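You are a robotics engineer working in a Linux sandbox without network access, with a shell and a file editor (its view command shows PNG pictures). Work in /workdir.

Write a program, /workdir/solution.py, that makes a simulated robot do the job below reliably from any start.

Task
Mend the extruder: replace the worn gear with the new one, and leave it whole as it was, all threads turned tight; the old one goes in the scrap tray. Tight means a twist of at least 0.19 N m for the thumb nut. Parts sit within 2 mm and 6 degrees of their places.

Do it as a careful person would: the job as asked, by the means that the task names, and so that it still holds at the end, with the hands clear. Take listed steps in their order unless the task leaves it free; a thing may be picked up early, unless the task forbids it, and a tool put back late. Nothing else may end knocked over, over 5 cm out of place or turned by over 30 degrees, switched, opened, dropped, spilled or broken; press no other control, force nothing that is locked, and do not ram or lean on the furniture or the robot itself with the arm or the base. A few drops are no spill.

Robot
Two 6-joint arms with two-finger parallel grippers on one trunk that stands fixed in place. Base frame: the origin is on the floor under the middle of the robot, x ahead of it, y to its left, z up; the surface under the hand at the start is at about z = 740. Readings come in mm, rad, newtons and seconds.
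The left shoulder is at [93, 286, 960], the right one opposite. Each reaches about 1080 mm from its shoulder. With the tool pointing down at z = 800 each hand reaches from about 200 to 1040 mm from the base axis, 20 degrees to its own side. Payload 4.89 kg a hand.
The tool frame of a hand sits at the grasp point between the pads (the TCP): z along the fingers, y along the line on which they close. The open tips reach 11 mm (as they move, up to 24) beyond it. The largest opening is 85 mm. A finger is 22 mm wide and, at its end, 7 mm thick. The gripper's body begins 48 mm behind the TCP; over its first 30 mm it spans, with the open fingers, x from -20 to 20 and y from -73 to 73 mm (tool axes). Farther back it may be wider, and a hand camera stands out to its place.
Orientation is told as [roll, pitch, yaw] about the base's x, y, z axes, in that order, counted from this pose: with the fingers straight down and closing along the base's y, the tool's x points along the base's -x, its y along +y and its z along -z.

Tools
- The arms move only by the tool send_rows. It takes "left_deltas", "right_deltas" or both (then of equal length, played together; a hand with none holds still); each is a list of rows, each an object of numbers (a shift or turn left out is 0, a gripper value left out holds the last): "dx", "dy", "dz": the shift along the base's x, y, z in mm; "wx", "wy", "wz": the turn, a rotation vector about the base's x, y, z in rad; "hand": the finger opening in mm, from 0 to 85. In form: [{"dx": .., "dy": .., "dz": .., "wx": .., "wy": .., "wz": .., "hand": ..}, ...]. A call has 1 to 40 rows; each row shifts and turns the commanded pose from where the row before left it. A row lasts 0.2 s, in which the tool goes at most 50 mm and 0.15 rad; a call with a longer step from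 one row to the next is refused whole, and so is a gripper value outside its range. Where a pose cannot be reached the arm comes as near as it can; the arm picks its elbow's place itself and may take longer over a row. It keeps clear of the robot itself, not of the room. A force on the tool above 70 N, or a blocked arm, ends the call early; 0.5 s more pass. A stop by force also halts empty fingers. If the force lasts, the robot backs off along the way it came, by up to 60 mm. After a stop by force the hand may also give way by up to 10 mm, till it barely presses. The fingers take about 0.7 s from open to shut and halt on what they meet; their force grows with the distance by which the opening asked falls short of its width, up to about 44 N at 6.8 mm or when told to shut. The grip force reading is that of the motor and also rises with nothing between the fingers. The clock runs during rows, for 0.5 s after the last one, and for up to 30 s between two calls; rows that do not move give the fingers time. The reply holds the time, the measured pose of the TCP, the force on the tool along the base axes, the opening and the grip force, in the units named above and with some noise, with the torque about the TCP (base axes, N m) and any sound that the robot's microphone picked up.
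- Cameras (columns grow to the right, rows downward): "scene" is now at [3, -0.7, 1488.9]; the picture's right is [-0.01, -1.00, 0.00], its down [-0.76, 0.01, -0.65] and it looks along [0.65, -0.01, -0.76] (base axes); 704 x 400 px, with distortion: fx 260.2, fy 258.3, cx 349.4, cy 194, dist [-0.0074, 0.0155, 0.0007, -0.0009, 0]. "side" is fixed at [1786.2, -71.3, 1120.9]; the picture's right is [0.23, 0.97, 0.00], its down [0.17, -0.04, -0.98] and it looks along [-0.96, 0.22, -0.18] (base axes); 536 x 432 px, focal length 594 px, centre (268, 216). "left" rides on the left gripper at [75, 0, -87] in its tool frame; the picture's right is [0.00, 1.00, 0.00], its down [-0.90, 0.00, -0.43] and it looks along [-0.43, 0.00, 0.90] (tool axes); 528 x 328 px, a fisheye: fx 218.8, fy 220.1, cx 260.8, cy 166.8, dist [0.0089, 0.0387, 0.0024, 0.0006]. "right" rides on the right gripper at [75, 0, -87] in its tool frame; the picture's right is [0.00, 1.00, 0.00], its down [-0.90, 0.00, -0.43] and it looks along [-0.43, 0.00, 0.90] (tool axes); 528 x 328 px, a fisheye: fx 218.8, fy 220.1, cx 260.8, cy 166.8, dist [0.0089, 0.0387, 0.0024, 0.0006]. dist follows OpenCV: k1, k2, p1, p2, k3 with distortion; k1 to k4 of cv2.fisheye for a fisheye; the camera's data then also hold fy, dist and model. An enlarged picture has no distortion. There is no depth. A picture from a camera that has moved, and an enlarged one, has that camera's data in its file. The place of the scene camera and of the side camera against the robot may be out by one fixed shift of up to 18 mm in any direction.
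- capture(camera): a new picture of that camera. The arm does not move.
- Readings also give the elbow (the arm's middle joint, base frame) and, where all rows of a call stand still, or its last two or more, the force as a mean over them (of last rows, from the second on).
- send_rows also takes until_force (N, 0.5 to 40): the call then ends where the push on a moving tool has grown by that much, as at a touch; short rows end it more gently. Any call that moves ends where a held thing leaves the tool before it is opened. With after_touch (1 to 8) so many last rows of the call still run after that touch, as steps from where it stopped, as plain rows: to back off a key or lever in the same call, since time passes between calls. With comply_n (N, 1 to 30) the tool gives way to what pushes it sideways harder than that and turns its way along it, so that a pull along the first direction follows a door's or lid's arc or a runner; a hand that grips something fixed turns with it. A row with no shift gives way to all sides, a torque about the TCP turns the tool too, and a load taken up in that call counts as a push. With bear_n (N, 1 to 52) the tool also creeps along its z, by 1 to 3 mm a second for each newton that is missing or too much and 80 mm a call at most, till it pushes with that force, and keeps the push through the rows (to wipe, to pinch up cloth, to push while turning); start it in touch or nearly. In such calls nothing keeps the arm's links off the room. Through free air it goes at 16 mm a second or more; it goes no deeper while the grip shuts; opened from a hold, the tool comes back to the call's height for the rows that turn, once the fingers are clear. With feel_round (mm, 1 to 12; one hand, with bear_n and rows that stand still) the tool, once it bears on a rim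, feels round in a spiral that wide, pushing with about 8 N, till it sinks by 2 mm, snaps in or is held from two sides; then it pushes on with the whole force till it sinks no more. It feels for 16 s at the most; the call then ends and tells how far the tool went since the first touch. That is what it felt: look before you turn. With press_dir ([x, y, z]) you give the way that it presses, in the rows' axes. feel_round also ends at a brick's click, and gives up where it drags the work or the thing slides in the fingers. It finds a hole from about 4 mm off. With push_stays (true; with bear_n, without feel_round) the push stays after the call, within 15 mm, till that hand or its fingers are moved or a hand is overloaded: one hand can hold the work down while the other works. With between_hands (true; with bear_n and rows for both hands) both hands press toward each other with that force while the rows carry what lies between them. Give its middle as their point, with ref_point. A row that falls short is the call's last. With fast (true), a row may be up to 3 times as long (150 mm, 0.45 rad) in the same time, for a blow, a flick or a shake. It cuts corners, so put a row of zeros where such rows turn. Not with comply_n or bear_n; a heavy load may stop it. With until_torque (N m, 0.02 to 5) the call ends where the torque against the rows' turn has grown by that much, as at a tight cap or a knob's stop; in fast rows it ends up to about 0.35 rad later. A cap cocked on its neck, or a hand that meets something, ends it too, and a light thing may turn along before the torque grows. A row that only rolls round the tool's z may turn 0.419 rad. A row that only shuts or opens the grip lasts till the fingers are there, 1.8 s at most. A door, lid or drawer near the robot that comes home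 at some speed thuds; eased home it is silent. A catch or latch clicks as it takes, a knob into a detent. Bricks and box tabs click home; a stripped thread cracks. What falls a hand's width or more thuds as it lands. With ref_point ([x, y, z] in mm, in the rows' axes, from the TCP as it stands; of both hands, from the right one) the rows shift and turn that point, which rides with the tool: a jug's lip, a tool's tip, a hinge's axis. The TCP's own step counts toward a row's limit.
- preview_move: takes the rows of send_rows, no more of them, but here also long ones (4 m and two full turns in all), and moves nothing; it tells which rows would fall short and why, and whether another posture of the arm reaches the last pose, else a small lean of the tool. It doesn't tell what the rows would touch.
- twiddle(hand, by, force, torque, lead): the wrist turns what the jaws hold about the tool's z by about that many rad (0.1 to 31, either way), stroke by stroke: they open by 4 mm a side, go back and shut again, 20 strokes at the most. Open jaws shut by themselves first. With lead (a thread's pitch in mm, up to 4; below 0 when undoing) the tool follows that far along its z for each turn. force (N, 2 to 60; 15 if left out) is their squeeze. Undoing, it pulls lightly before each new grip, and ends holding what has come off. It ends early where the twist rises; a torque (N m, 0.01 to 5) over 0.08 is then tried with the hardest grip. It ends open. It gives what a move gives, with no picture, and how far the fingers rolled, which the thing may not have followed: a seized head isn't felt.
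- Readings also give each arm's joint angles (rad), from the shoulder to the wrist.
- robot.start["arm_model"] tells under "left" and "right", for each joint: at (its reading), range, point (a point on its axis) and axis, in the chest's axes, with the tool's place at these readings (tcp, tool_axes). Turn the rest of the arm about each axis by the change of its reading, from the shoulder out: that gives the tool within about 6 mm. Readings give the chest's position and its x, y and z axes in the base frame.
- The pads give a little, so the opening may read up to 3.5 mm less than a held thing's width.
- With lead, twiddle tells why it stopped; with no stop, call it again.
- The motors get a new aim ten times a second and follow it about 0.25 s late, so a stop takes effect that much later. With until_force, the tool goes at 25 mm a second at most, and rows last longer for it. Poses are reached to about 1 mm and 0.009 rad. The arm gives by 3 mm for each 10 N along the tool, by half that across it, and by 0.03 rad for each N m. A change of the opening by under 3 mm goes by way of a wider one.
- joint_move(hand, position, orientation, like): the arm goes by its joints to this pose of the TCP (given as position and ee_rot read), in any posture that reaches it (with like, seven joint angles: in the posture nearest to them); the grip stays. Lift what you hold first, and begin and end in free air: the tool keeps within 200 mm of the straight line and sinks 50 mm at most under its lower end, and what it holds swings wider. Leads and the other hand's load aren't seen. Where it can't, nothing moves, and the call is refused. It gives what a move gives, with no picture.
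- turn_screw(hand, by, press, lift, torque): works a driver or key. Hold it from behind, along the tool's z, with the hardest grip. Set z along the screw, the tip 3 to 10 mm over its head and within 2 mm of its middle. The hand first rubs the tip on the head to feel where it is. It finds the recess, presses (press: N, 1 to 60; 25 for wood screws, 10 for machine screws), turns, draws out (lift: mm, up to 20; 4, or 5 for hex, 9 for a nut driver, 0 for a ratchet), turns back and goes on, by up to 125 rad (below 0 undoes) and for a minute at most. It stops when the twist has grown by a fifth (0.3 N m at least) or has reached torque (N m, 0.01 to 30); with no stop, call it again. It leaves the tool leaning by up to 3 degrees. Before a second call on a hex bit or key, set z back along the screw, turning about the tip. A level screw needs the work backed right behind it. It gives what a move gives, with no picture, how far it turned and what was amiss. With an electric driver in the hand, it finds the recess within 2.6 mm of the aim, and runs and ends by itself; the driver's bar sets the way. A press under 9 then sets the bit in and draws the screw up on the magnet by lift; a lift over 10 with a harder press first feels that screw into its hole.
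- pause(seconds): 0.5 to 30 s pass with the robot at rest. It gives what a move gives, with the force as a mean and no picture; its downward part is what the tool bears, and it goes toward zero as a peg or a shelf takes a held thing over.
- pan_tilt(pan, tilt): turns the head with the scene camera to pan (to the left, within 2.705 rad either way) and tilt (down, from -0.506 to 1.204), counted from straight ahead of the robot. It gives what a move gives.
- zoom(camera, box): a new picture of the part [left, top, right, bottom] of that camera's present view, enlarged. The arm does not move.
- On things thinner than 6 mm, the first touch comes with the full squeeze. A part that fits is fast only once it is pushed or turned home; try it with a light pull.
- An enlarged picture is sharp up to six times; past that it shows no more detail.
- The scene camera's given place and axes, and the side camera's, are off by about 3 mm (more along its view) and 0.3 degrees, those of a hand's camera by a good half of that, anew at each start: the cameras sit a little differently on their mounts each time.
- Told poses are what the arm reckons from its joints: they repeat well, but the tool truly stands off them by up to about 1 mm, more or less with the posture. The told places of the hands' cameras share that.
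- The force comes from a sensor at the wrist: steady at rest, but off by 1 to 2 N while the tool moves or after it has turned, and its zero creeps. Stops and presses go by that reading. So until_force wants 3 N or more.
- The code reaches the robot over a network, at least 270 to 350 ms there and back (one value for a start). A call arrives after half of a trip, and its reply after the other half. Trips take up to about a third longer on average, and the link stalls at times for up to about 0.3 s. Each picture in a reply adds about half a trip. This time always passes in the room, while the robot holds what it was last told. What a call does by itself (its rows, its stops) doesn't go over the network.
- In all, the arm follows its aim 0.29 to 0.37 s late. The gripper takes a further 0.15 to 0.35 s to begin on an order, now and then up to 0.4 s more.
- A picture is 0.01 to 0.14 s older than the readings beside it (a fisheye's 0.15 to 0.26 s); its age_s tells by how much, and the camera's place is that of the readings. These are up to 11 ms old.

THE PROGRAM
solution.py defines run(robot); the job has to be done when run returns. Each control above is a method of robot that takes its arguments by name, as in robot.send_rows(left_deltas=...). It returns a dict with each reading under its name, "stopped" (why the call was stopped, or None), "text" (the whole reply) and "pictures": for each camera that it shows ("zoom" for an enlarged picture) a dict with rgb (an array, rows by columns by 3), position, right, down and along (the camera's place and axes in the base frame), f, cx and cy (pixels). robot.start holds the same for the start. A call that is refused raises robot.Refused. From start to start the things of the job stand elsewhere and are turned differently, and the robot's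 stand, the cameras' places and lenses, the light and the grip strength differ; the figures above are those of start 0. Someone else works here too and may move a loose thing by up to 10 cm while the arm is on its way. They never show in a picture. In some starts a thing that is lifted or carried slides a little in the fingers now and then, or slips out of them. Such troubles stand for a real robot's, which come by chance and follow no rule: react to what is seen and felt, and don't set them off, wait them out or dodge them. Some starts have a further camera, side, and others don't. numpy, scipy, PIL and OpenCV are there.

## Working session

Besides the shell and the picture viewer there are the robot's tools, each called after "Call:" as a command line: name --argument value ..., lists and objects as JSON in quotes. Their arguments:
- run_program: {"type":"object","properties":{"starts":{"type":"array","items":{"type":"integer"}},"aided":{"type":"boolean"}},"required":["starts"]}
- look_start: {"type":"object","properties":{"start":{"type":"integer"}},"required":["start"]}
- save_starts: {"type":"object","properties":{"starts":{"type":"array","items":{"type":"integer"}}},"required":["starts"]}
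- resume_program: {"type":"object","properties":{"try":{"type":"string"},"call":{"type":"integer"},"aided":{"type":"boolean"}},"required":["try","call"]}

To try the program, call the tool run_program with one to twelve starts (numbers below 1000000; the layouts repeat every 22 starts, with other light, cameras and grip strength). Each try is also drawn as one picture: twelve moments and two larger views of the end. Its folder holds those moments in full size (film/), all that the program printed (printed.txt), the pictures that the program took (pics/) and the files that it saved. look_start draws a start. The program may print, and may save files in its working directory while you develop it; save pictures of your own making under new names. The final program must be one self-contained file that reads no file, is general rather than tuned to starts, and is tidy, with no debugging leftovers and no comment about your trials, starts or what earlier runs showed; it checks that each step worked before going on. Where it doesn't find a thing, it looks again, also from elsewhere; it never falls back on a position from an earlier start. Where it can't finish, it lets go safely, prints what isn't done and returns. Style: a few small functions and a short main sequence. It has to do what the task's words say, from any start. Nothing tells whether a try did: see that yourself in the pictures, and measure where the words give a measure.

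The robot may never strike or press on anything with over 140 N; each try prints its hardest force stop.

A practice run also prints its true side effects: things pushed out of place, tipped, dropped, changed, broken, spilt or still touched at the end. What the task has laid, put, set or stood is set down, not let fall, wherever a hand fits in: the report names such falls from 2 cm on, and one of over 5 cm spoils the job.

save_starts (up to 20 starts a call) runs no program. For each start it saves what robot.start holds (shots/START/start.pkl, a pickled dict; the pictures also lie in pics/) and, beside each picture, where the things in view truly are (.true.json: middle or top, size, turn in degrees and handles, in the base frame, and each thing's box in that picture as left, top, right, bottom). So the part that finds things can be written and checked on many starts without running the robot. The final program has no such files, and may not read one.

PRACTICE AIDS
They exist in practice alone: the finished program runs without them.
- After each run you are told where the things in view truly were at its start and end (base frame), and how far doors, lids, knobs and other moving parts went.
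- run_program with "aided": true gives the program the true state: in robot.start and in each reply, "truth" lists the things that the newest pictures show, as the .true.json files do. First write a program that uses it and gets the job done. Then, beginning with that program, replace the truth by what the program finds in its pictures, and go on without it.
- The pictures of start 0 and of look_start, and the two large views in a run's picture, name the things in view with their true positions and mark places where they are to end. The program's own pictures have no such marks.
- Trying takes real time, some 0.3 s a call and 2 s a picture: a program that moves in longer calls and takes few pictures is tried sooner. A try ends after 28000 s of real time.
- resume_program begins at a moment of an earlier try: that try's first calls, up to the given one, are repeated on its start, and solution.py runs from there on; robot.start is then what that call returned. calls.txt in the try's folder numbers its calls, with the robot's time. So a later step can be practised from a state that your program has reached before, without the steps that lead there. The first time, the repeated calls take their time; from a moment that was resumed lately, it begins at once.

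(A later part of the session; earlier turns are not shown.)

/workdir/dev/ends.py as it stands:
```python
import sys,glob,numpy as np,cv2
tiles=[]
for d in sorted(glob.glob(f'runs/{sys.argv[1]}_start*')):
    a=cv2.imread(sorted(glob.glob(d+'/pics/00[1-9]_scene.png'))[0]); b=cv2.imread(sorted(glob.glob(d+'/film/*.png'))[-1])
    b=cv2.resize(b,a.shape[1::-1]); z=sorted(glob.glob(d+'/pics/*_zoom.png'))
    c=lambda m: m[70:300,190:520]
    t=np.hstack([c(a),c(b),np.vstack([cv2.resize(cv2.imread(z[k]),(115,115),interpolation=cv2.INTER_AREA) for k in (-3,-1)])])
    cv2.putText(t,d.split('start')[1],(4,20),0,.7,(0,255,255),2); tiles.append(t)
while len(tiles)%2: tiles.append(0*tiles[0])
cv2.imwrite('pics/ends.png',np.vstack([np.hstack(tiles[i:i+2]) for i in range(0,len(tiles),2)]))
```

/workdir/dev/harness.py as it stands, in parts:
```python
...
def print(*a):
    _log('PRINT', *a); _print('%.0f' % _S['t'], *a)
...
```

Call:
run_program --starts '[212,213,214,215,216,217,218,219,220,221,222,223]'

```text
start 212: the program ran to its end; ended at 607 s after 245 calls; force stops 0; side effects: none; picture: runs/024_start212/film.png
truly, at the start (base frame, mm): new gear middle [619.0, 129.0, 749.0], turned -11.0 degrees; extruder cover middle [760.0, 39.0, 804.0], turned 135.0 degrees; thumb nut middle [791.0, 8.0, 817.0], turned 135.0 degrees; thumb nut middle [730.0, 69.0, 817.0], turned 135.0 degrees; worn gear middle [760.0, 39.0, 787.0], turned 135.0 degrees; scrap top [860.0, -143.0, 744.0], turned 110.0 degrees; leaflet middle [487.0, -153.0, 873.0], turned 136.0 degrees; spare part holder middle [513.0, 46.0, 750.0], turned 135.0 degrees
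truly, at the end (base frame, mm): new gear middle [760.0, 39.0, 787.0], turned 39.0 degrees; extruder cover middle [760.0, 38.0, 804.0], turned 135.0 degrees; thumb nut middle [791.0, 8.0, 817.0], turned -51.0 degrees; thumb nut middle [730.0, 69.0, 817.0], turned -76.0 degrees; worn gear middle [858.0, -143.0, 753.0], turned 63.0 degrees; scrap top [860.0, -143.0, 744.0], turned 110.0 degrees; leaflet middle [487.0, -153.0, 873.0], turned 136.0 degrees; green cloth middle [416.0, -770.0, 903.0], its own corners [[652.0, -787.0, 905.0], [411.0, -544.0, 903.0], [191.0, -751.0, 905.0], [433.0, -994.0, 903.0]], 100% lying open
far thumb nut: it is no longer where it was
far thumb nut: tight at 0.35 N m
near thumb nut: tight at 0.33 N m
The extruder is mended.

start 213: the program ran to its end; ended at 568 s after 225 calls; force stops 0; side effects: none; picture: runs/024_start213/film.png
truly, at the start (base frame, mm): new gear middle [634.0, 55.0, 749.0], turned 117.0 degrees; extruder cover middle [831.0, 39.0, 804.0], turned 135.0 degrees; thumb nut middle [861.0, 8.0, 817.0], turned 135.0 degrees; thumb nut middle [800.0, 69.0, 817.0], turned 135.0 degrees; worn gear middle [831.0, 39.0, 787.0], turned 135.0 degrees; scrap top [738.0, -18.0, 744.0], turned -143.0 degrees; leaflet middle [626.0, -198.0, 873.0], turned 133.0 degrees; spare part holder middle [583.0, 46.0, 750.0], turned 135.0 degrees; scrap tray middle [738.0, -18.0, 751.0], turned -143.0 degrees
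truly, at the end (base frame, mm): new gear middle [831.0, 39.0, 787.0], turned 147.0 degrees; extruder cover middle [831.0, 39.0, 804.0], turned 135.0 degrees; thumb nut middle [861.0, 8.0, 817.0], turned -115.0 degrees; thumb nut middle [800.0, 69.0, 817.0], turned -136.0 degrees; worn gear middle [739.0, -16.0, 753.0], turned 67.0 degrees; scrap top [738.0, -18.0, 744.0], turned -143.0 degrees; leaflet middle [626.0, -198.0, 873.0], turned 133.0 degrees; green cloth middle [487.0, -770.0, 903.0], its own corners [[723.0, -787.0, 905.0], [482.0, -544.0, 903.0], [262.0, -751.0, 905.0], [503.0, -994.0, 903.0]], 100% lying open
far thumb nut: tight at 0.32 N m
near thumb nut: tight at 0.35 N m
The extruder is mended.

start 214: the program ran to its end; ended at 607 s after 242 calls; force stops 0; side effects: none; picture: runs/024_start214/film.png
truly, at the start (base frame, mm): new gear middle [638.0, 178.0, 749.0], turned 133.0 degrees; extruder cover middle [795.0, 74.0, 804.0], turned 135.0 degrees; thumb nut middle [826.0, 44.0, 817.0], turned 135.0 degrees; thumb nut middle [765.0, 105.0, 817.0], turned 135.0 degrees; worn gear middle [795.0, 74.0, 787.0], turned 135.0 degrees; scrap top [814.0, -106.0, 744.0], turned 146.0 degrees; leaflet middle [555.0, -144.0, 873.0], turned 133.0 degrees; spare part holder middle [548.0, 81.0, 750.0], turned 135.0 degrees; scrap tray middle [814.0, -106.0, 751.0], turned 146.0 degrees
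truly, at the end (base frame, mm): new gear middle [796.0, 74.0, 787.0], turned -167.0 degrees; extruder cover middle [795.0, 74.0, 804.0], turned 135.0 degrees; thumb nut middle [826.0, 44.0, 817.0], turned -52.0 degrees; thumb nut middle [765.0, 105.0, 817.0], turned -87.0 degrees; worn gear middle [813.0, -105.0, 753.0], turned 53.0 degrees; scrap top [814.0, -106.0, 744.0], turned 146.0 degrees; green cloth middle [452.0, -735.0, 903.0], its own corners [[688.0, -752.0, 905.0], [446.0, -509.0, 903.0], [227.0, -716.0, 905.0], [468.0, -959.0, 903.0]], 100% lying open; leaflet middle [555.0, -144.0, 873.0], turned 133.0 degrees
far thumb nut: tight at 0.36 N m
near thumb nut: tight at 0.32 N m
The extruder is mended.

start 215: the program ran to its end; ended at 590 s after 229 calls; force stops 0; side effects: none; picture: runs/024_start215/film.png
truly, at the start (base frame, mm): new gear middle [589.0, -16.0, 749.0], turned 166.0 degrees; extruder cover middle [795.0, 74.0, 804.0], turned 135.0 degrees; thumb nut middle [826.0, 44.0, 817.0], turned 135.0 degrees; thumb nut middle [765.0, 105.0, 817.0], turned 135.0 degrees; worn gear middle [795.0, 74.0, 787.0], turned 135.0 degrees; scrap top [761.0, -75.0, 744.0], turned 58.0 degrees; leaflet middle [560.0, -162.0, 873.0], turned 135.0 degrees; scrap tray middle [761.0, -75.0, 751.0], turned 58.0 degrees; contour slice middle [911.0, -295.0, 745.0], turned 135.0 degrees; spare part holder middle [548.0, 81.0, 750.0], turned 135.0 degrees; contour slice middle [966.0, -241.0, 745.0], turned 135.0 degrees
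truly, at the end (base frame, mm): new gear middle [796.0, 74.0, 787.0], turned -14.0 degrees; extruder cover middle [795.0, 75.0, 804.0], turned 135.0 degrees; thumb nut middle [826.0, 44.0, 817.0], turned -56.0 degrees; thumb nut middle [765.0, 105.0, 817.0], turned -88.0 degrees; worn gear middle [761.0, -75.0, 753.0], turned 63.0 degrees; scrap top [761.0, -75.0, 744.0], turned 58.0 degrees; green cloth middle [452.0, -735.0, 903.0], its own corners [[688.0, -752.0, 905.0], [446.0, -509.0, 903.0], [227.0, -716.0, 905.0], [468.0, -959.0, 903.0]], 100% lying open; leaflet middle [560.0, -162.0, 873.0], turned 135.0 degrees
far thumb nut: tight at 0.30 N m
near thumb nut: tight at 0.37 N m
The extruder is mended.

start 216: the program ran to its end; ended at 568 s after 226 calls; force stops 0; side effects: none; picture: runs/024_start216/film.png
truly, at the start (base frame, mm): new gear middle [835.0, -95.0, 749.0], turned 129.0 degrees; extruder cover middle [795.0, 4.0, 804.0], turned 135.0 degrees; thumb nut middle [826.0, -27.0, 817.0], turned 135.0 degrees; thumb nut middle [765.0, 34.0, 817.0], turned 135.0 degrees; worn gear middle [795.0, 4.0, 787.0], turned 135.0 degrees; scrap top [730.0, -134.0, 744.0], turned -132.0 degrees; leaflet middle [587.0, -259.0, 873.0], turned 135.0 degrees; scrap tray middle [730.0, -134.0, 751.0], turned -132.0 degrees; spare part holder middle [548.0, 11.0, 750.0], turned 135.0 degrees; contour slice middle [911.0, -366.0, 745.0], turned 135.0 degrees; contour slice middle [966.0, -312.0, 745.0], turned 135.0 degrees
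truly, at the end (base frame, mm): new gear middle [796.0, 3.0, 787.0], turned -142.0 degrees; extruder cover middle [796.0, 3.0, 804.0], turned 135.0 degrees; thumb nut middle [826.0, -27.0, 817.0], turned -15.0 degrees; thumb nut middle [765.0, 34.0, 817.0], turned -45.0 degrees; worn gear middle [729.0, -134.0, 753.0], turned 60.0 degrees; scrap top [730.0, -134.0, 744.0], turned -132.0 degrees; leaflet middle [587.0, -259.0, 873.0], turned 135.0 degrees; green cloth middle [452.0, -806.0, 903.0], its own corners [[687.0, -822.0, 905.0], [446.0, -579.0, 903.0], [227.0, -787.0, 905.0], [468.0, -1030.0, 903.0]], 100% lying open
far thumb nut: tight at 0.30 N m
near thumb nut: tight at 0.32 N m
The extruder is mended.

start 217: the program ran to its end; ended at 633 s after 242 calls; force stops 0; side effects: none; picture: runs/024_start217/film.png
truly, at the start (base frame, mm): new gear middle [626.0, 99.0, 750.0], turned 10.0 degrees; extruder cover middle [831.0, 110.0, 804.0], turned 135.0 degrees; thumb nut middle [861.0, 79.0, 817.0], turned 135.0 degrees; thumb nut middle [800.0, 140.0, 817.0], turned 135.0 degrees; worn gear middle [831.0, 110.0, 787.0], turned 135.0 degrees; scrap top [934.0, 8.0, 744.0], turned -129.0 degrees; leaflet middle [592.0, -114.0, 873.0], turned 136.0 degrees; spare part holder middle [634.0, 47.0, 750.0], turned 140.0 degrees
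truly, at the end (base frame, mm): new gear middle [831.0, 109.0, 787.0], turned 175.0 degrees; extruder cover middle [831.0, 109.0, 804.0], turned 135.0 degrees; thumb nut middle [861.0, 79.0, 817.0], turned -110.0 degrees; thumb nut middle [800.0, 140.0, 817.0], turned -66.0 degrees; worn gear middle [936.0, 8.0, 753.0], turned 84.0 degrees; scrap top [934.0, 8.0, 744.0], turned -129.0 degrees; green cloth middle [487.0, -699.0, 903.0], its own corners [[723.0, -716.0, 905.0], [482.0, -473.0, 903.0], [262.0, -681.0, 905.0], [503.0, -924.0, 903.0]], 100% lying open; leaflet middle [592.0, -114.0, 873.0], turned 136.0 degrees
far thumb nut: tight at 0.37 N m
near thumb nut: tight at 0.32 N m
The extruder is mended.

start 218: the program ran to its end; ended at 574 s after 229 calls; force stops 0; side effects: none; picture: runs/024_start218/film.png
truly, at the start (base frame, mm): new gear middle [701.0, 128.0, 749.0], turned 135.0 degrees; extruder cover middle [831.0, 110.0, 804.0], turned 135.0 degrees; thumb nut middle [861.0, 79.0, 817.0], turned 135.0 degrees; thumb nut middle [800.0, 140.0, 817.0], turned 135.0 degrees; worn gear middle [831.0, 110.0, 787.0], turned 135.0 degrees; scrap top [828.0, -34.0, 744.0], turned 120.0 degrees; leaflet middle [578.0, -121.0, 873.0], turned 135.0 degrees; spare part holder middle [583.0, 117.0, 750.0], turned 135.0 degrees
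truly, at the end (base frame, mm): new gear middle [831.0, 109.0, 787.0], turned -165.0 degrees; extruder cover middle [831.0, 110.0, 804.0], turned 135.0 degrees; thumb nut middle [861.0, 79.0, 817.0], turned -73.0 degrees; thumb nut middle [800.0, 140.0, 817.0], turned -75.0 degrees; worn gear middle [832.0, -34.0, 753.0], turned 69.0 degrees; scrap top [828.0, -34.0, 744.0], turned 120.0 degrees; green cloth middle [487.0, -699.0, 903.0], its own corners [[723.0, -716.0, 905.0], [482.0, -473.0, 903.0], [262.0, -681.0, 905.0], [503.0, -924.0, 903.0]], 100% lying open; leaflet middle [578.0, -121.0, 873.0], turned 135.0 degrees
far thumb nut: tight at 0.29 N m
near thumb nut: tight at 0.34 N m
The extruder is mended.

start 219: the program ran to its end; ended at 621 s after 244 calls; force stops 0; side effects: none; picture: runs/024_start219/film.png
truly, at the start (base frame, mm): new gear middle [858.0, 275.0, 749.0], turned 52.0 degrees; extruder cover middle [902.0, 180.0, 804.0], turned 135.0 degrees; thumb nut middle [932.0, 150.0, 817.0], turned 135.0 degrees; thumb nut middle [871.0, 211.0, 817.0], turned 135.0 degrees; worn gear middle [902.0, 180.0, 787.0], turned 135.0 degrees; scrap top [851.0, 70.0, 744.0], turned 46.0 degrees; leaflet middle [722.0, -111.0, 873.0], turned 133.0 degrees; spare part holder middle [654.0, 187.0, 750.0], turned 135.0 degrees
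truly, at the end (base frame, mm): new gear middle [902.0, 180.0, 787.0], turned 146.0 degrees; extruder cover middle [902.0, 181.0, 804.0], turned 135.0 degrees; thumb nut middle [932.0, 150.0, 817.0], turned -56.0 degrees; thumb nut middle [871.0, 211.0, 817.0], turned -96.0 degrees; worn gear middle [852.0, 71.0, 753.0], turned 76.0 degrees; scrap top [851.0, 70.0, 744.0], turned 46.0 degrees; green cloth middle [558.0, -629.0, 903.0], its own corners [[794.0, -645.0, 905.0], [553.0, -403.0, 903.0], [333.0, -610.0, 905.0], [574.0, -853.0, 903.0]], 100% lying open
cover: it is no longer where it was
far thumb nut: tight at 0.33 N m
near thumb nut: tight at 0.27 N m
The extruder is mended.

start 220: the program ran to its end; ended at 583 s after 229 calls; force stops 0; side effects: none; picture: runs/024_start220/film.png
truly, at the start (base frame, mm): new gear middle [501.0, 188.0, 749.0], turned -66.0 degrees; extruder cover middle [795.0, 145.0, 804.0], turned 135.0 degrees; thumb nut middle [826.0, 115.0, 817.0], turned 135.0 degrees; thumb nut middle [765.0, 175.0, 817.0], turned 135.0 degrees; scrap top [715.0, 43.0, 744.0], turned 33.0 degrees; leaflet middle [537.0, -56.0, 873.0], turned 137.0 degrees; scrap tray middle [715.0, 43.0, 751.0], turned 33.0 degrees; spare part holder middle [548.0, 152.0, 750.0], turned 135.0 degrees
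truly, at the end (base frame, mm): new gear middle [796.0, 145.0, 787.0], turned 24.0 degrees; extruder cover middle [796.0, 145.0, 804.0], turned 135.0 degrees; thumb nut middle [826.0, 115.0, 817.0], turned -83.0 degrees; thumb nut middle [765.0, 175.0, 817.0], turned -41.0 degrees; worn gear middle [715.0, 47.0, 753.0], turned 71.0 degrees; scrap top [715.0, 43.0, 744.0], turned 33.0 degrees; green cloth middle [452.0, -664.0, 903.0], its own corners [[688.0, -681.0, 905.0], [446.0, -438.0, 903.0], [227.0, -645.0, 905.0], [468.0, -888.0, 903.0]], 100% lying open
far thumb nut: tight at 0.32 N m
near thumb nut: tight at 0.35 N m
The extruder is mended.

start 221: the program ran to its end; ended at 566 s after 225 calls; force stops 0; side effects: none; picture: runs/024_start221/film.png
truly, at the start (base frame, mm): new gear middle [704.0, -11.0, 749.0], turned 80.0 degrees; extruder cover middle [831.0, 39.0, 804.0], turned 135.0 degrees; thumb nut middle [861.0, 8.0, 817.0], turned 135.0 degrees; thumb nut middle [800.0, 69.0, 817.0], turned 135.0 degrees; scrap top [869.0, -144.0, 744.0], turned 125.0 degrees; leaflet middle [615.0, -212.0, 873.0], turned 134.0 degrees; spare part holder middle [583.0, 46.0, 750.0], turned 135.0 degrees; scrap tray middle [869.0, -144.0, 751.0], turned 125.0 degrees; contour slice middle [946.0, -331.0, 745.0], turned 135.0 degrees
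truly, at the end (base frame, mm): new gear middle [831.0, 39.0, 787.0], turned 180.0 degrees; extruder cover middle [831.0, 39.0, 804.0], turned 135.0 degrees; thumb nut middle [861.0, 8.0, 817.0], turned -49.0 degrees; thumb nut middle [800.0, 69.0, 817.0], turned -55.0 degrees; worn gear middle [873.0, -142.0, 753.0], turned 63.0 degrees; scrap top [869.0, -144.0, 744.0], turned 125.0 degrees; leaflet middle [615.0, -212.0, 873.0], turned 134.0 degrees; green cloth middle [487.0, -770.0, 903.0], its own corners [[723.0, -787.0, 905.0], [482.0, -544.0, 903.0], [262.0, -751.0, 905.0], [503.0, -994.0, 903.0]], 100% lying open
far thumb nut: tight at 0.36 N m
near thumb nut: tight at 0.33 N m
The extruder is mended.

start 222: the program ran to its end; ended at 611 s after 248 calls; force stops 0; side effects: none; picture: runs/024_start222/film.png
truly, at the start (base frame, mm): new gear middle [737.0, 68.0, 749.0], turned -15.0 degrees; extruder cover middle [866.0, 145.0, 804.0], turned 135.0 degrees; thumb nut middle [897.0, 115.0, 817.0], turned 135.0 degrees; thumb nut middle [836.0, 175.0, 817.0], turned 135.0 degrees; worn gear middle [866.0, 145.0, 787.0], turned 135.0 degrees; scrap top [921.0, -73.0, 744.0], turned 109.0 degrees; leaflet middle [684.0, -146.0, 873.0], turned 135.0 degrees; spare part holder middle [619.0, 152.0, 750.0], turned 135.0 degrees
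truly, at the end (base frame, mm): new gear middle [866.0, 145.0, 787.0], turned 46.0 degrees; extruder cover middle [867.0, 144.0, 804.0], turned 135.0 degrees; thumb nut middle [897.0, 115.0, 817.0], turned -137.0 degrees; thumb nut middle [836.0, 175.0, 817.0], turned -149.0 degrees; worn gear middle [923.0, -74.0, 753.0], turned 68.0 degrees; scrap top [921.0, -73.0, 744.0], turned 109.0 degrees; green cloth middle [522.0, -664.0, 903.0], its own corners [[758.0, -681.0, 905.0], [517.0, -438.0, 903.0], [297.0, -645.0, 905.0], [539.0, -888.0, 903.0]], 100% lying open
cover: it is no longer where it was
far thumb nut: tight at 0.30 N m
near thumb nut: tight at 0.35 N m
The extruder is mended.

start 223: the program ran to its end; ended at 581 s after 237 calls; force stops 0; side effects: none; picture: runs/024_start223/film.png
truly, at the start (base frame, mm): new gear middle [649.0, -59.0, 758.0], turned -12.0 degrees; extruder cover middle [704.0, -53.0, 804.0], turned -135.0 degrees; thumb nut middle [734.0, -22.0, 817.0], turned -135.0 degrees; thumb nut middle [673.0, -83.0, 817.0], turned -135.0 degrees; worn gear middle [704.0, -53.0, 787.0], turned -135.0 degrees; scrap top [839.0, 45.0, 744.0], turned 151.0 degrees; spare part holder middle [697.0, -300.0, 750.0], turned -135.0 degrees; leaflet middle [915.0, -282.0, 873.0], turned -133.0 degrees; scrap tray middle [839.0, 45.0, 751.0], turned 151.0 degrees; contour slice middle [960.0, 175.0, 745.0], turned -135.0 degrees
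truly, at the end (base frame, mm): new gear middle [704.0, -53.0, 787.0], turned -23.0 degrees; extruder cover middle [704.0, -53.0, 804.0], turned -135.0 degrees; thumb nut middle [734.0, -22.0, 817.0], turned -16.0 degrees; thumb nut middle [673.0, -83.0, 817.0], turned 12.0 degrees; worn gear middle [837.0, 47.0, 753.0], turned -106.0 degrees; scrap top [839.0, 45.0, 744.0], turned 151.0 degrees; spare part holder middle [697.0, -300.0, 750.0], turned -135.0 degrees
far thumb nut: it is no longer where it was
far thumb nut: tight at 0.37 N m
near thumb nut: tight at 0.31 N m
The extruder is mended.
```

```bash
cd /workdir; python dev/ends.py 024
```

```text
(no output)
```

View /workdir/pics/ends.png

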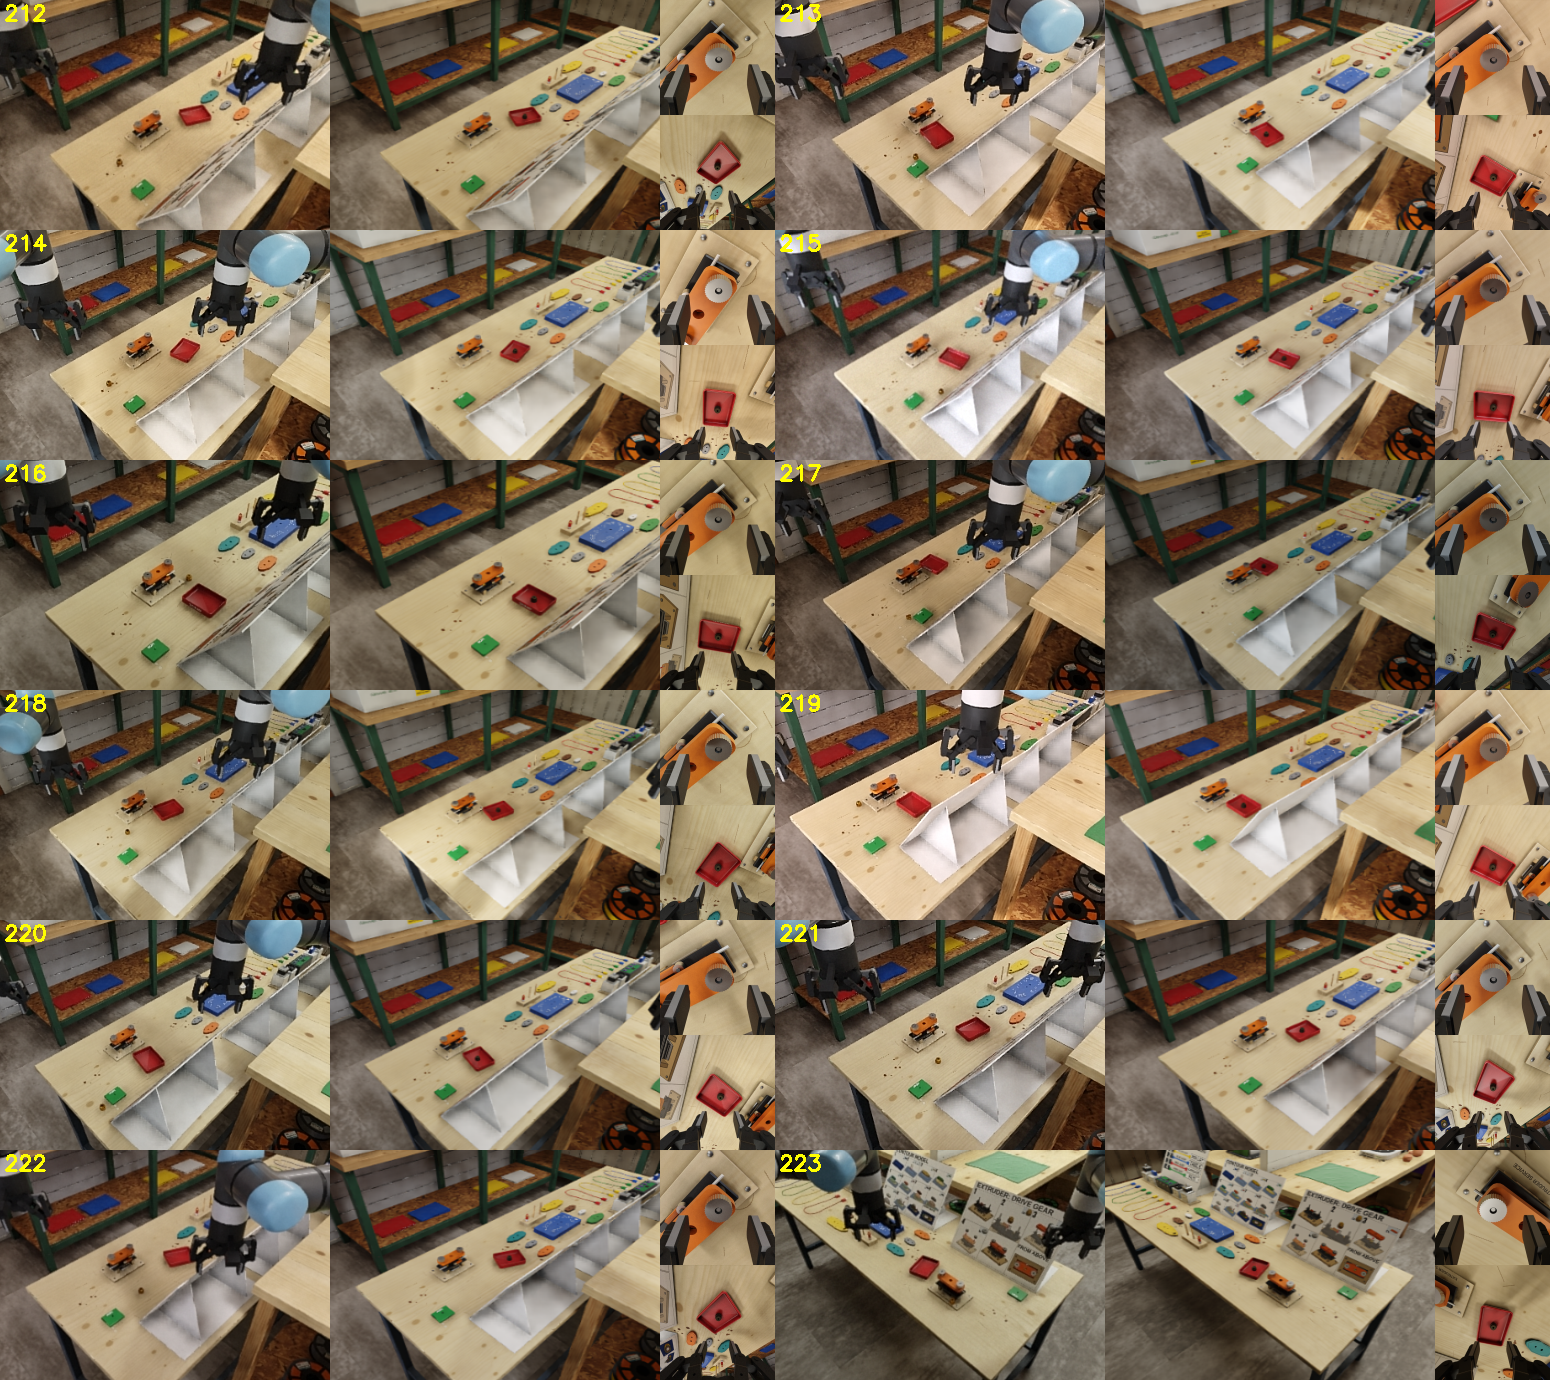

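Call:
run_program --starts '[1224,1225,1226,1227,1228,1229,1230,1231,1232,1233,1234,1235]'

```text
start 1224: the program ran to its end; ended at 682 s after 328 calls; force stops 0; side effects: none; picture: runs/025_start1224/film.png
truly, at the start (base frame, mm): new gear middle [619.0, 129.0, 749.0], turned -11.0 degrees; extruder cover middle [760.0, 39.0, 804.0], turned 135.0 degrees; thumb nut middle [791.0, 8.0, 817.0], turned 135.0 degrees; thumb nut middle [730.0, 69.0, 817.0], turned 135.0 degrees; worn gear middle [760.0, 39.0, 787.0], turned 135.0 degrees; scrap top [860.0, -143.0, 744.0], turned 110.0 degrees; leaflet middle [487.0, -153.0, 873.0], turned 136.0 degrees; spare part holder middle [513.0, 46.0, 750.0], turned 135.0 degrees; scrap tray middle [860.0, -143.0, 751.0], turned 110.0 degrees
truly, at the end (base frame, mm): new gear middle [619.0, 129.0, 749.0], turned -11.0 degrees; extruder cover middle [688.0, 200.0, 745.0], turned 170.0 degrees; thumb nut middle [627.0, 7.0, 747.0], turned -63.0 degrees; thumb nut middle [678.0, -45.0, 747.0], turned -73.0 degrees; worn gear middle [753.0, 50.0, 788.0], turned -121.0 degrees; scrap top [860.0, -143.0, 744.0], turned 110.0 degrees; leaflet middle [487.0, -153.0, 873.0], turned 136.0 degrees; green cloth middle [416.0, -770.0, 903.0], its own corners [[652.0, -787.0, 905.0], [411.0, -544.0, 903.0], [191.0, -751.0, 905.0], [433.0, -994.0, 903.0]], 100% lying open
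cover: stopped in row 11 (left hand): the held thing left the tool; the commanded pose is now the measured one
worn gear: stopped in row 10 (left hand): the held thing left the tool; the commanded pose is now the measured one
worn gear: the fingers met something beside it
worn gear: the fingers met something beside it
worn gear: the fingers met something beside it
worn gear: the fingers met something beside it
worn gear: the fingers met something beside it
worn gear: the fingers met something beside it
worn gear: the fingers met something beside it
worn gear: the fingers met something beside it
worn gear: the fingers met something beside it
worn gear: the fingers met something beside it
worn gear: the fingers met something beside it
worn gear: the fingers met something beside it
worn gear: the fingers met something beside it
worn gear: the fingers met something beside it
worn gear: the fingers met something beside it
Stopped, because a step went wrong too often.
Not done: scrap the worn gear
Not done: put on the new gear
Not done: put on the cover
Not done: put on the far thumb nut
Not done: put on the near thumb nut
Not done: check on the worn gear

start 1225: the program ran to its end; ended at 583 s after 236 calls; force stops 0; side effects: none; picture: runs/025_start1225/film.png
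truly, at the start (base frame, mm): new gear middle [634.0, 55.0, 749.0], turned 117.0 degrees; extruder cover middle [831.0, 39.0, 804.0], turned 135.0 degrees; thumb nut middle [861.0, 8.0, 817.0], turned 135.0 degrees; thumb nut middle [800.0, 69.0, 817.0], turned 135.0 degrees; worn gear middle [831.0, 39.0, 787.0], turned 135.0 degrees; scrap top [738.0, -18.0, 744.0], turned -143.0 degrees; leaflet middle [626.0, -198.0, 873.0], turned 133.0 degrees; spare part holder middle [583.0, 46.0, 750.0], turned 135.0 degrees
truly, at the end (base frame, mm): new gear middle [831.0, 39.0, 787.0], turned 157.0 degrees; extruder cover middle [831.0, 39.0, 804.0], turned 135.0 degrees; thumb nut middle [861.0, 8.0, 817.0], turned -27.0 degrees; thumb nut middle [800.0, 69.0, 817.0], turned -42.0 degrees; worn gear middle [739.0, -17.0, 753.0], turned 67.0 degrees; scrap top [738.0, -18.0, 744.0], turned -143.0 degrees; leaflet middle [626.0, -198.0, 873.0], turned 133.0 degrees; green cloth middle [487.0, -770.0, 903.0], its own corners [[723.0, -787.0, 905.0], [482.0, -544.0, 903.0], [262.0, -751.0, 905.0], [503.0, -994.0, 903.0]], 100% lying open
far thumb nut: tight at 0.33 N m
near thumb nut: it is no longer where it was
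near thumb nut: tight at 0.40 N m
The extruder is mended.

start 1226: the program ran to its end; ended at 635 s after 243 calls; force stops 0; side effects: none; picture: runs/025_start1226/film.png
truly, at the start (base frame, mm): new gear middle [638.0, 178.0, 749.0], turned 133.0 degrees; extruder cover middle [795.0, 74.0, 804.0], turned 135.0 degrees; thumb nut middle [826.0, 44.0, 817.0], turned 135.0 degrees; thumb nut middle [765.0, 105.0, 817.0], turned 135.0 degrees; worn gear middle [795.0, 74.0, 787.0], turned 135.0 degrees; scrap top [814.0, -106.0, 744.0], turned 146.0 degrees; leaflet middle [555.0, -144.0, 873.0], turned 133.0 degrees; spare part holder middle [548.0, 81.0, 750.0], turned 135.0 degrees; scrap tray middle [814.0, -106.0, 751.0], turned 146.0 degrees
truly, at the end (base frame, mm): new gear middle [796.0, 74.0, 787.0], turned -157.0 degrees; extruder cover middle [795.0, 74.0, 804.0], turned 135.0 degrees; thumb nut middle [826.0, 44.0, 817.0], turned -45.0 degrees; thumb nut middle [765.0, 105.0, 817.0], turned -89.0 degrees; worn gear middle [813.0, -106.0, 753.0], turned 64.0 degrees; scrap top [814.0, -106.0, 744.0], turned 146.0 degrees; green cloth middle [452.0, -735.0, 903.0], its own corners [[688.0, -752.0, 905.0], [446.0, -509.0, 903.0], [227.0, -716.0, 905.0], [468.0, -959.0, 903.0]], 100% lying open; leaflet middle [555.0, -144.0, 873.0], turned 133.0 degrees
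far thumb nut: tight at 0.30 N m
near thumb nut: tight at 0.32 N m
The extruder is mended.

start 1227: the program ran to its end; ended at 611 s after 240 calls; force stops 0; side effects: none; picture: runs/025_start1227/film.png
truly, at the start (base frame, mm): new gear middle [589.0, -16.0, 749.0], turned 166.0 degrees; extruder cover middle [795.0, 74.0, 804.0], turned 135.0 degrees; thumb nut middle [826.0, 44.0, 817.0], turned 135.0 degrees; thumb nut middle [765.0, 105.0, 817.0], turned 135.0 degrees; worn gear middle [795.0, 74.0, 787.0], turned 135.0 degrees; scrap top [761.0, -75.0, 744.0], turned 58.0 degrees; leaflet middle [560.0, -162.0, 873.0], turned 135.0 degrees; spare part holder middle [548.0, 81.0, 750.0], turned 135.0 degrees; scrap tray middle [761.0, -75.0, 751.0], turned 58.0 degrees
truly, at the end (base frame, mm): new gear middle [796.0, 74.0, 787.0], turned -14.0 degrees; extruder cover middle [796.0, 74.0, 804.0], turned 135.0 degrees; thumb nut middle [826.0, 44.0, 817.0], turned -95.0 degrees; thumb nut middle [765.0, 105.0, 817.0], turned -47.0 degrees; worn gear middle [759.0, -74.0, 753.0], turned 64.0 degrees; scrap top [761.0, -75.0, 744.0], turned 58.0 degrees; green cloth middle [452.0, -735.0, 903.0], its own corners [[688.0, -752.0, 905.0], [446.0, -509.0, 903.0], [227.0, -716.0, 905.0], [468.0, -959.0, 903.0]], 100% lying open; leaflet middle [560.0, -162.0, 873.0], turned 135.0 degrees
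cover: it is no longer where it was
far thumb nut: tight at 0.29 N m
near thumb nut: tight at 0.36 N m
The extruder is mended.

start 1228: the program ran to its end; ended at 573 s after 226 calls; force stops 0; side effects: none; picture: runs/025_start1228/film.png
truly, at the start (base frame, mm): new gear middle [835.0, -95.0, 749.0], turned 129.0 degrees; extruder cover middle [795.0, 4.0, 804.0], turned 135.0 degrees; thumb nut middle [826.0, -27.0, 817.0], turned 135.0 degrees; thumb nut middle [765.0, 34.0, 817.0], turned 135.0 degrees; worn gear middle [795.0, 4.0, 787.0], turned 135.0 degrees; scrap top [730.0, -134.0, 744.0], turned -132.0 degrees; leaflet middle [587.0, -259.0, 873.0], turned 135.0 degrees; contour slice middle [911.0, -366.0, 745.0], turned 135.0 degrees; scrap tray middle [730.0, -134.0, 751.0], turned -132.0 degrees; spare part holder middle [548.0, 11.0, 750.0], turned 135.0 degrees; contour slice middle [966.0, -312.0, 745.0], turned 135.0 degrees; leaflet middle [945.0, -618.0, 873.0], turned 135.0 degrees; contour slice middle [1023.0, -253.0, 745.0], turned 135.0 degrees
truly, at the end (base frame, mm): new gear middle [795.0, 4.0, 787.0], turned -151.0 degrees; extruder cover middle [796.0, 4.0, 804.0], turned 135.0 degrees; thumb nut middle [826.0, -27.0, 817.0], turned -168.0 degrees; thumb nut middle [765.0, 34.0, 817.0], turned -57.0 degrees; worn gear middle [729.0, -134.0, 753.0], turned 64.0 degrees; scrap top [730.0, -134.0, 744.0], turned -132.0 degrees; leaflet middle [587.0, -259.0, 873.0], turned 135.0 degrees; green cloth middle [452.0, -806.0, 903.0], its own corners [[687.0, -822.0, 905.0], [446.0, -579.0, 903.0], [227.0, -787.0, 905.0], [468.0, -1030.0, 903.0]], 100% lying open
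far thumb nut: tight at 0.36 N m
near thumb nut: tight at 0.33 N m
The extruder is mended.

start 1229: the program ran to its end; ended at 611 s after 239 calls; force stops 0; side effects: none; picture: runs/025_start1229/film.png
truly, at the start (base frame, mm): new gear middle [626.0, 99.0, 750.0], turned 10.0 degrees; extruder cover middle [831.0, 110.0, 804.0], turned 135.0 degrees; thumb nut middle [861.0, 79.0, 817.0], turned 135.0 degrees; thumb nut middle [800.0, 140.0, 817.0], turned 135.0 degrees; worn gear middle [831.0, 110.0, 787.0], turned 135.0 degrees; scrap top [934.0, 8.0, 744.0], turned -129.0 degrees; leaflet middle [592.0, -114.0, 873.0], turned 136.0 degrees; spare part holder middle [634.0, 47.0, 750.0], turned 140.0 degrees
truly, at the end (base frame, mm): new gear middle [831.0, 110.0, 787.0], turned 163.0 degrees; extruder cover middle [831.0, 110.0, 804.0], turned 135.0 degrees; thumb nut middle [861.0, 79.0, 817.0], turned -116.0 degrees; thumb nut middle [800.0, 140.0, 817.0], turned -55.0 degrees; worn gear middle [936.0, 9.0, 753.0], turned 72.0 degrees; scrap top [934.0, 8.0, 744.0], turned -129.0 degrees; green cloth middle [487.0, -699.0, 903.0], its own corners [[723.0, -716.0, 905.0], [482.0, -473.0, 903.0], [262.0, -681.0, 905.0], [503.0, -924.0, 903.0]], 100% lying open; leaflet middle [592.0, -114.0, 873.0], turned 136.0 degrees
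far thumb nut: tight at 0.33 N m
near thumb nut: tight at 0.33 N m
The extruder is mended.

start 1230: the program ran to its end; ended at 578 s after 228 calls; force stops 0; side effects: none; picture: runs/025_start1230/film.png
truly, at the start (base frame, mm): new gear middle [701.0, 128.0, 749.0], turned 135.0 degrees; extruder cover middle [831.0, 110.0, 804.0], turned 135.0 degrees; thumb nut middle [861.0, 79.0, 817.0], turned 135.0 degrees; thumb nut middle [800.0, 140.0, 817.0], turned 135.0 degrees; worn gear middle [831.0, 110.0, 787.0], turned 135.0 degrees; scrap top [828.0, -34.0, 744.0], turned 120.0 degrees; leaflet middle [578.0, -121.0, 873.0], turned 135.0 degrees; spare part holder middle [583.0, 117.0, 750.0], turned 135.0 degrees
truly, at the end (base frame, mm): new gear middle [831.0, 109.0, 787.0], turned -165.0 degrees; extruder cover middle [831.0, 109.0, 804.0], turned 135.0 degrees; thumb nut middle [861.0, 79.0, 817.0], turned -110.0 degrees; thumb nut middle [800.0, 140.0, 817.0], turned -45.0 degrees; worn gear middle [831.0, -33.0, 753.0], turned 68.0 degrees; scrap top [828.0, -34.0, 744.0], turned 120.0 degrees; green cloth middle [487.0, -699.0, 903.0], its own corners [[723.0, -716.0, 905.0], [482.0, -473.0, 903.0], [262.0, -681.0, 905.0], [503.0, -924.0, 903.0]], 100% lying open; leaflet middle [578.0, -121.0, 873.0], turned 135.0 degrees
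far thumb nut: tight at 0.34 N m
near thumb nut: tight at 0.31 N m
The extruder is mended.

start 1231: the program ran to its end; ended at 597 s after 228 calls; force stops 0; side effects: none; picture: runs/025_start1231/film.png
truly, at the start (base frame, mm): new gear middle [858.0, 275.0, 749.0], turned 52.0 degrees; extruder cover middle [902.0, 180.0, 804.0], turned 135.0 degrees; thumb nut middle [932.0, 150.0, 817.0], turned 135.0 degrees; thumb nut middle [871.0, 211.0, 817.0], turned 135.0 degrees; scrap top [851.0, 70.0, 744.0], turned 46.0 degrees; leaflet middle [722.0, -111.0, 873.0], turned 133.0 degrees; spare part holder middle [654.0, 187.0, 750.0], turned 135.0 degrees
truly, at the end (base frame, mm): new gear middle [902.0, 180.0, 787.0], turned 146.0 degrees; extruder cover middle [902.0, 180.0, 804.0], turned 135.0 degrees; thumb nut middle [932.0, 150.0, 817.0], turned -57.0 degrees; thumb nut middle [871.0, 211.0, 817.0], turned -61.0 degrees; worn gear middle [851.0, 70.0, 753.0], turned 75.0 degrees; scrap top [851.0, 70.0, 744.0], turned 46.0 degrees; green cloth middle [558.0, -629.0, 903.0], its own corners [[794.0, -645.0, 905.0], [553.0, -403.0, 903.0], [333.0, -610.0, 905.0], [574.0, -853.0, 903.0]], 100% lying open
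far thumb nut: tight at 0.36 N m
near thumb nut: tight at 0.33 N m
The extruder is mended.

start 1232: the program ran to its end; ended at 581 s after 226 calls; force stops 0; side effects: none; picture: runs/025_start1232/film.png
truly, at the start (base frame, mm): new gear middle [501.0, 188.0, 749.0], turned -66.0 degrees; extruder cover middle [795.0, 145.0, 804.0], turned 135.0 degrees; thumb nut middle [826.0, 115.0, 817.0], turned 135.0 degrees; thumb nut middle [765.0, 175.0, 817.0], turned 135.0 degrees; worn gear middle [795.0, 145.0, 787.0], turned 135.0 degrees; scrap top [715.0, 43.0, 744.0], turned 33.0 degrees; leaflet middle [537.0, -56.0, 873.0], turned 137.0 degrees; spare part holder middle [548.0, 152.0, 750.0], turned 135.0 degrees; scrap tray middle [715.0, 43.0, 751.0], turned 33.0 degrees
truly, at the end (base frame, mm): new gear middle [795.0, 145.0, 787.0], turned 24.0 degrees; extruder cover middle [795.0, 145.0, 804.0], turned 135.0 degrees; thumb nut middle [826.0, 115.0, 817.0], turned -49.0 degrees; thumb nut middle [765.0, 175.0, 817.0], turned -15.0 degrees; worn gear middle [715.0, 47.0, 753.0], turned 71.0 degrees; scrap top [715.0, 43.0, 744.0], turned 33.0 degrees; green cloth middle [452.0, -664.0, 903.0], its own corners [[688.0, -681.0, 905.0], [446.0, -438.0, 903.0], [227.0, -645.0, 905.0], [468.0, -888.0, 903.0]], 100% lying open
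far thumb nut: tight at 0.34 N m
near thumb nut: tight at 0.31 N m
The extruder is mended.

start 1233: the program ran to its end; ended at 585 s after 232 calls; force stops 0; side effects: none; picture: runs/025_start1233/film.png
truly, at the start (base frame, mm): new gear middle [704.0, -11.0, 749.0], turned 80.0 degrees; extruder cover middle [831.0, 39.0, 804.0], turned 135.0 degrees; thumb nut middle [861.0, 8.0, 817.0], turned 135.0 degrees; thumb nut middle [800.0, 69.0, 817.0], turned 135.0 degrees; worn gear middle [831.0, 39.0, 787.0], turned 135.0 degrees; scrap top [869.0, -144.0, 744.0], turned 125.0 degrees; leaflet middle [615.0, -212.0, 873.0], turned 134.0 degrees; spare part holder middle [583.0, 46.0, 750.0], turned 135.0 degrees
truly, at the end (base frame, mm): new gear middle [831.0, 39.0, 787.0], turned -180.0 degrees; extruder cover middle [831.0, 39.0, 804.0], turned 135.0 degrees; thumb nut middle [861.0, 8.0, 817.0], turned -71.0 degrees; thumb nut middle [800.0, 69.0, 817.0], turned -77.0 degrees; worn gear middle [873.0, -142.0, 753.0], turned 63.0 degrees; scrap top [869.0, -144.0, 744.0], turned 125.0 degrees; leaflet middle [615.0, -212.0, 873.0], turned 134.0 degrees; green cloth middle [487.0, -770.0, 903.0], its own corners [[723.0, -787.0, 905.0], [482.0, -544.0, 903.0], [262.0, -751.0, 905.0], [503.0, -994.0, 903.0]], 100% lying open
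far thumb nut: tight at 0.29 N m
near thumb nut: tight at 0.30 N m
The extruder is mended.

start 1234: the program ran to its end; ended at 591 s after 231 calls; force stops 0; side effects: none; picture: runs/025_start1234/film.png
truly, at the start (base frame, mm): new gear middle [737.0, 68.0, 749.0], turned -15.0 degrees; extruder cover middle [866.0, 145.0, 804.0], turned 135.0 degrees; thumb nut middle [897.0, 115.0, 817.0], turned 135.0 degrees; thumb nut middle [836.0, 175.0, 817.0], turned 135.0 degrees; scrap top [921.0, -73.0, 744.0], turned 109.0 degrees; leaflet middle [684.0, -141.0, 873.0], turned 135.0 degrees; scrap tray middle [921.0, -73.0, 751.0], turned 109.0 degrees; contour slice middle [982.0, -224.0, 745.0], turned 135.0 degrees; spare part holder middle [619.0, 152.0, 750.0], turned 135.0 degrees
truly, at the end (base frame, mm): new gear middle [866.0, 145.0, 787.0], turned 56.0 degrees; extruder cover middle [866.0, 145.0, 804.0], turned 135.0 degrees; thumb nut middle [897.0, 115.0, 817.0], turned -137.0 degrees; thumb nut middle [836.0, 175.0, 817.0], turned -82.0 degrees; worn gear middle [923.0, -73.0, 753.0], turned 67.0 degrees; scrap top [921.0, -73.0, 744.0], turned 109.0 degrees; green cloth middle [522.0, -664.0, 903.0], its own corners [[758.0, -681.0, 905.0], [517.0, -438.0, 903.0], [297.0, -645.0, 905.0], [539.0, -888.0, 903.0]], 100% lying open
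far thumb nut: tight at 0.33 N m
near thumb nut: tight at 0.32 N m
The extruder is mended.

start 1235: the program ran to its end; ended at 612 s after 243 calls; force stops 0; side effects: none; picture: runs/025_start1235/film.png
truly, at the start (base frame, mm): new gear middle [649.0, -59.0, 758.0], turned -12.0 degrees; extruder cover middle [704.0, -53.0, 804.0], turned -135.0 degrees; thumb nut middle [734.0, -22.0, 817.0], turned -135.0 degrees; thumb nut middle [673.0, -83.0, 817.0], turned -135.0 degrees; worn gear middle [704.0, -53.0, 787.0], turned -135.0 degrees; scrap top [839.0, 45.0, 744.0], turned 151.0 degrees; spare part holder middle [697.0, -300.0, 750.0], turned -135.0 degrees; leaflet middle [915.0, -282.0, 873.0], turned -133.0 degrees; scrap tray middle [839.0, 45.0, 751.0], turned 151.0 degrees
truly, at the end (base frame, mm): new gear middle [704.0, -53.0, 787.0], turned 33.0 degrees; extruder cover middle [704.0, -53.0, 804.0], turned -135.0 degrees; thumb nut middle [734.0, -22.0, 817.0], turned 14.0 degrees; thumb nut middle [673.0, -83.0, 817.0], turned -5.0 degrees; worn gear middle [837.0, 47.0, 753.0], turned -107.0 degrees; scrap top [839.0, 45.0, 744.0], turned 151.0 degrees; spare part holder middle [697.0, -300.0, 750.0], turned -135.0 degrees
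new gear: it has shifted in the fingers
far thumb nut: tight at 0.30 N m
near thumb nut: tight at 0.28 N m
The extruder is mended.
```

```bash
cd /workdir; python - <<'E'
import cv2,numpy as np,glob
z=sorted(glob.glob('runs/025_start1224/pics/*_zoom.png')); print(len(z),[f[-12:-9] for f in z])
z=z[-64:]
ims=[]
for f in z[3::4][:8]:
    m=cv2.resize(cv2.imread(f),(400,400)); m=np.uint8(255*(m/255.)**0.7); cv2.putText(m,f[-12:-9],(4,20),0,.7,(0,255,255),2); ims.append(m)
cv2.imwrite('pics/a.png',np.vstack([np.hstack(ims[:4]),np.hstack(ims[4:])]))
E
sed -n 108,150p runs/025_start1224/calls.txt | awk '{printf "%s:%s%s ", $1,$2,substr($4,1,1)}'
```

```text
82 ['003', '004', '010', '013', '015', '018', '020', '022', '026', '061', '064', '067', '101', '103', '106', '117', '121', '130', '133', '136', '138', '141', '152', '155', '157', '161', '168', '170', '172', '176', '182', '184', '186', '190', '196', '198', '200', '205', '210', '212', '214', '219', '224', '226', '228', '233', '239', '241', '244', '248', '253', '256', '258', '262', '268', '270', '273', '277', '283', '286', '288', '292', '298', '300', '303', '307', '313', '315', '318', '322', '327', '329', '331', '336', '341', '343', '345', '349', '356', '358', '360', '364']
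108:274.7s 109:275.0z 110:278.2s 111:278.6z 112:280.5s 113:283.3s 114:283.7z 115:285.2s 116:287.7s 117:289.3s 118:292.2s 119:293.4s 120:295.0s 121:296.7s 122:298.5s 123:301.4s 124:301.8z 125:304.8s 126:305.3z 127:308.4s 128:308.8z 129:309.8c 130:311.8s 131:314.2s 132:314.6z 133:316.4s 134:319.0s 135:320.6s 136:322.3s 137:323.9s 138:324.4z 139:327.4s 140:327.8z 141:331.0s 142:331.4z 143:332.4c 144:334.2s 145:336.7s 146:337.1z 147:340.5s 148:342.2s 149:344.0s 150:345.6s 
```

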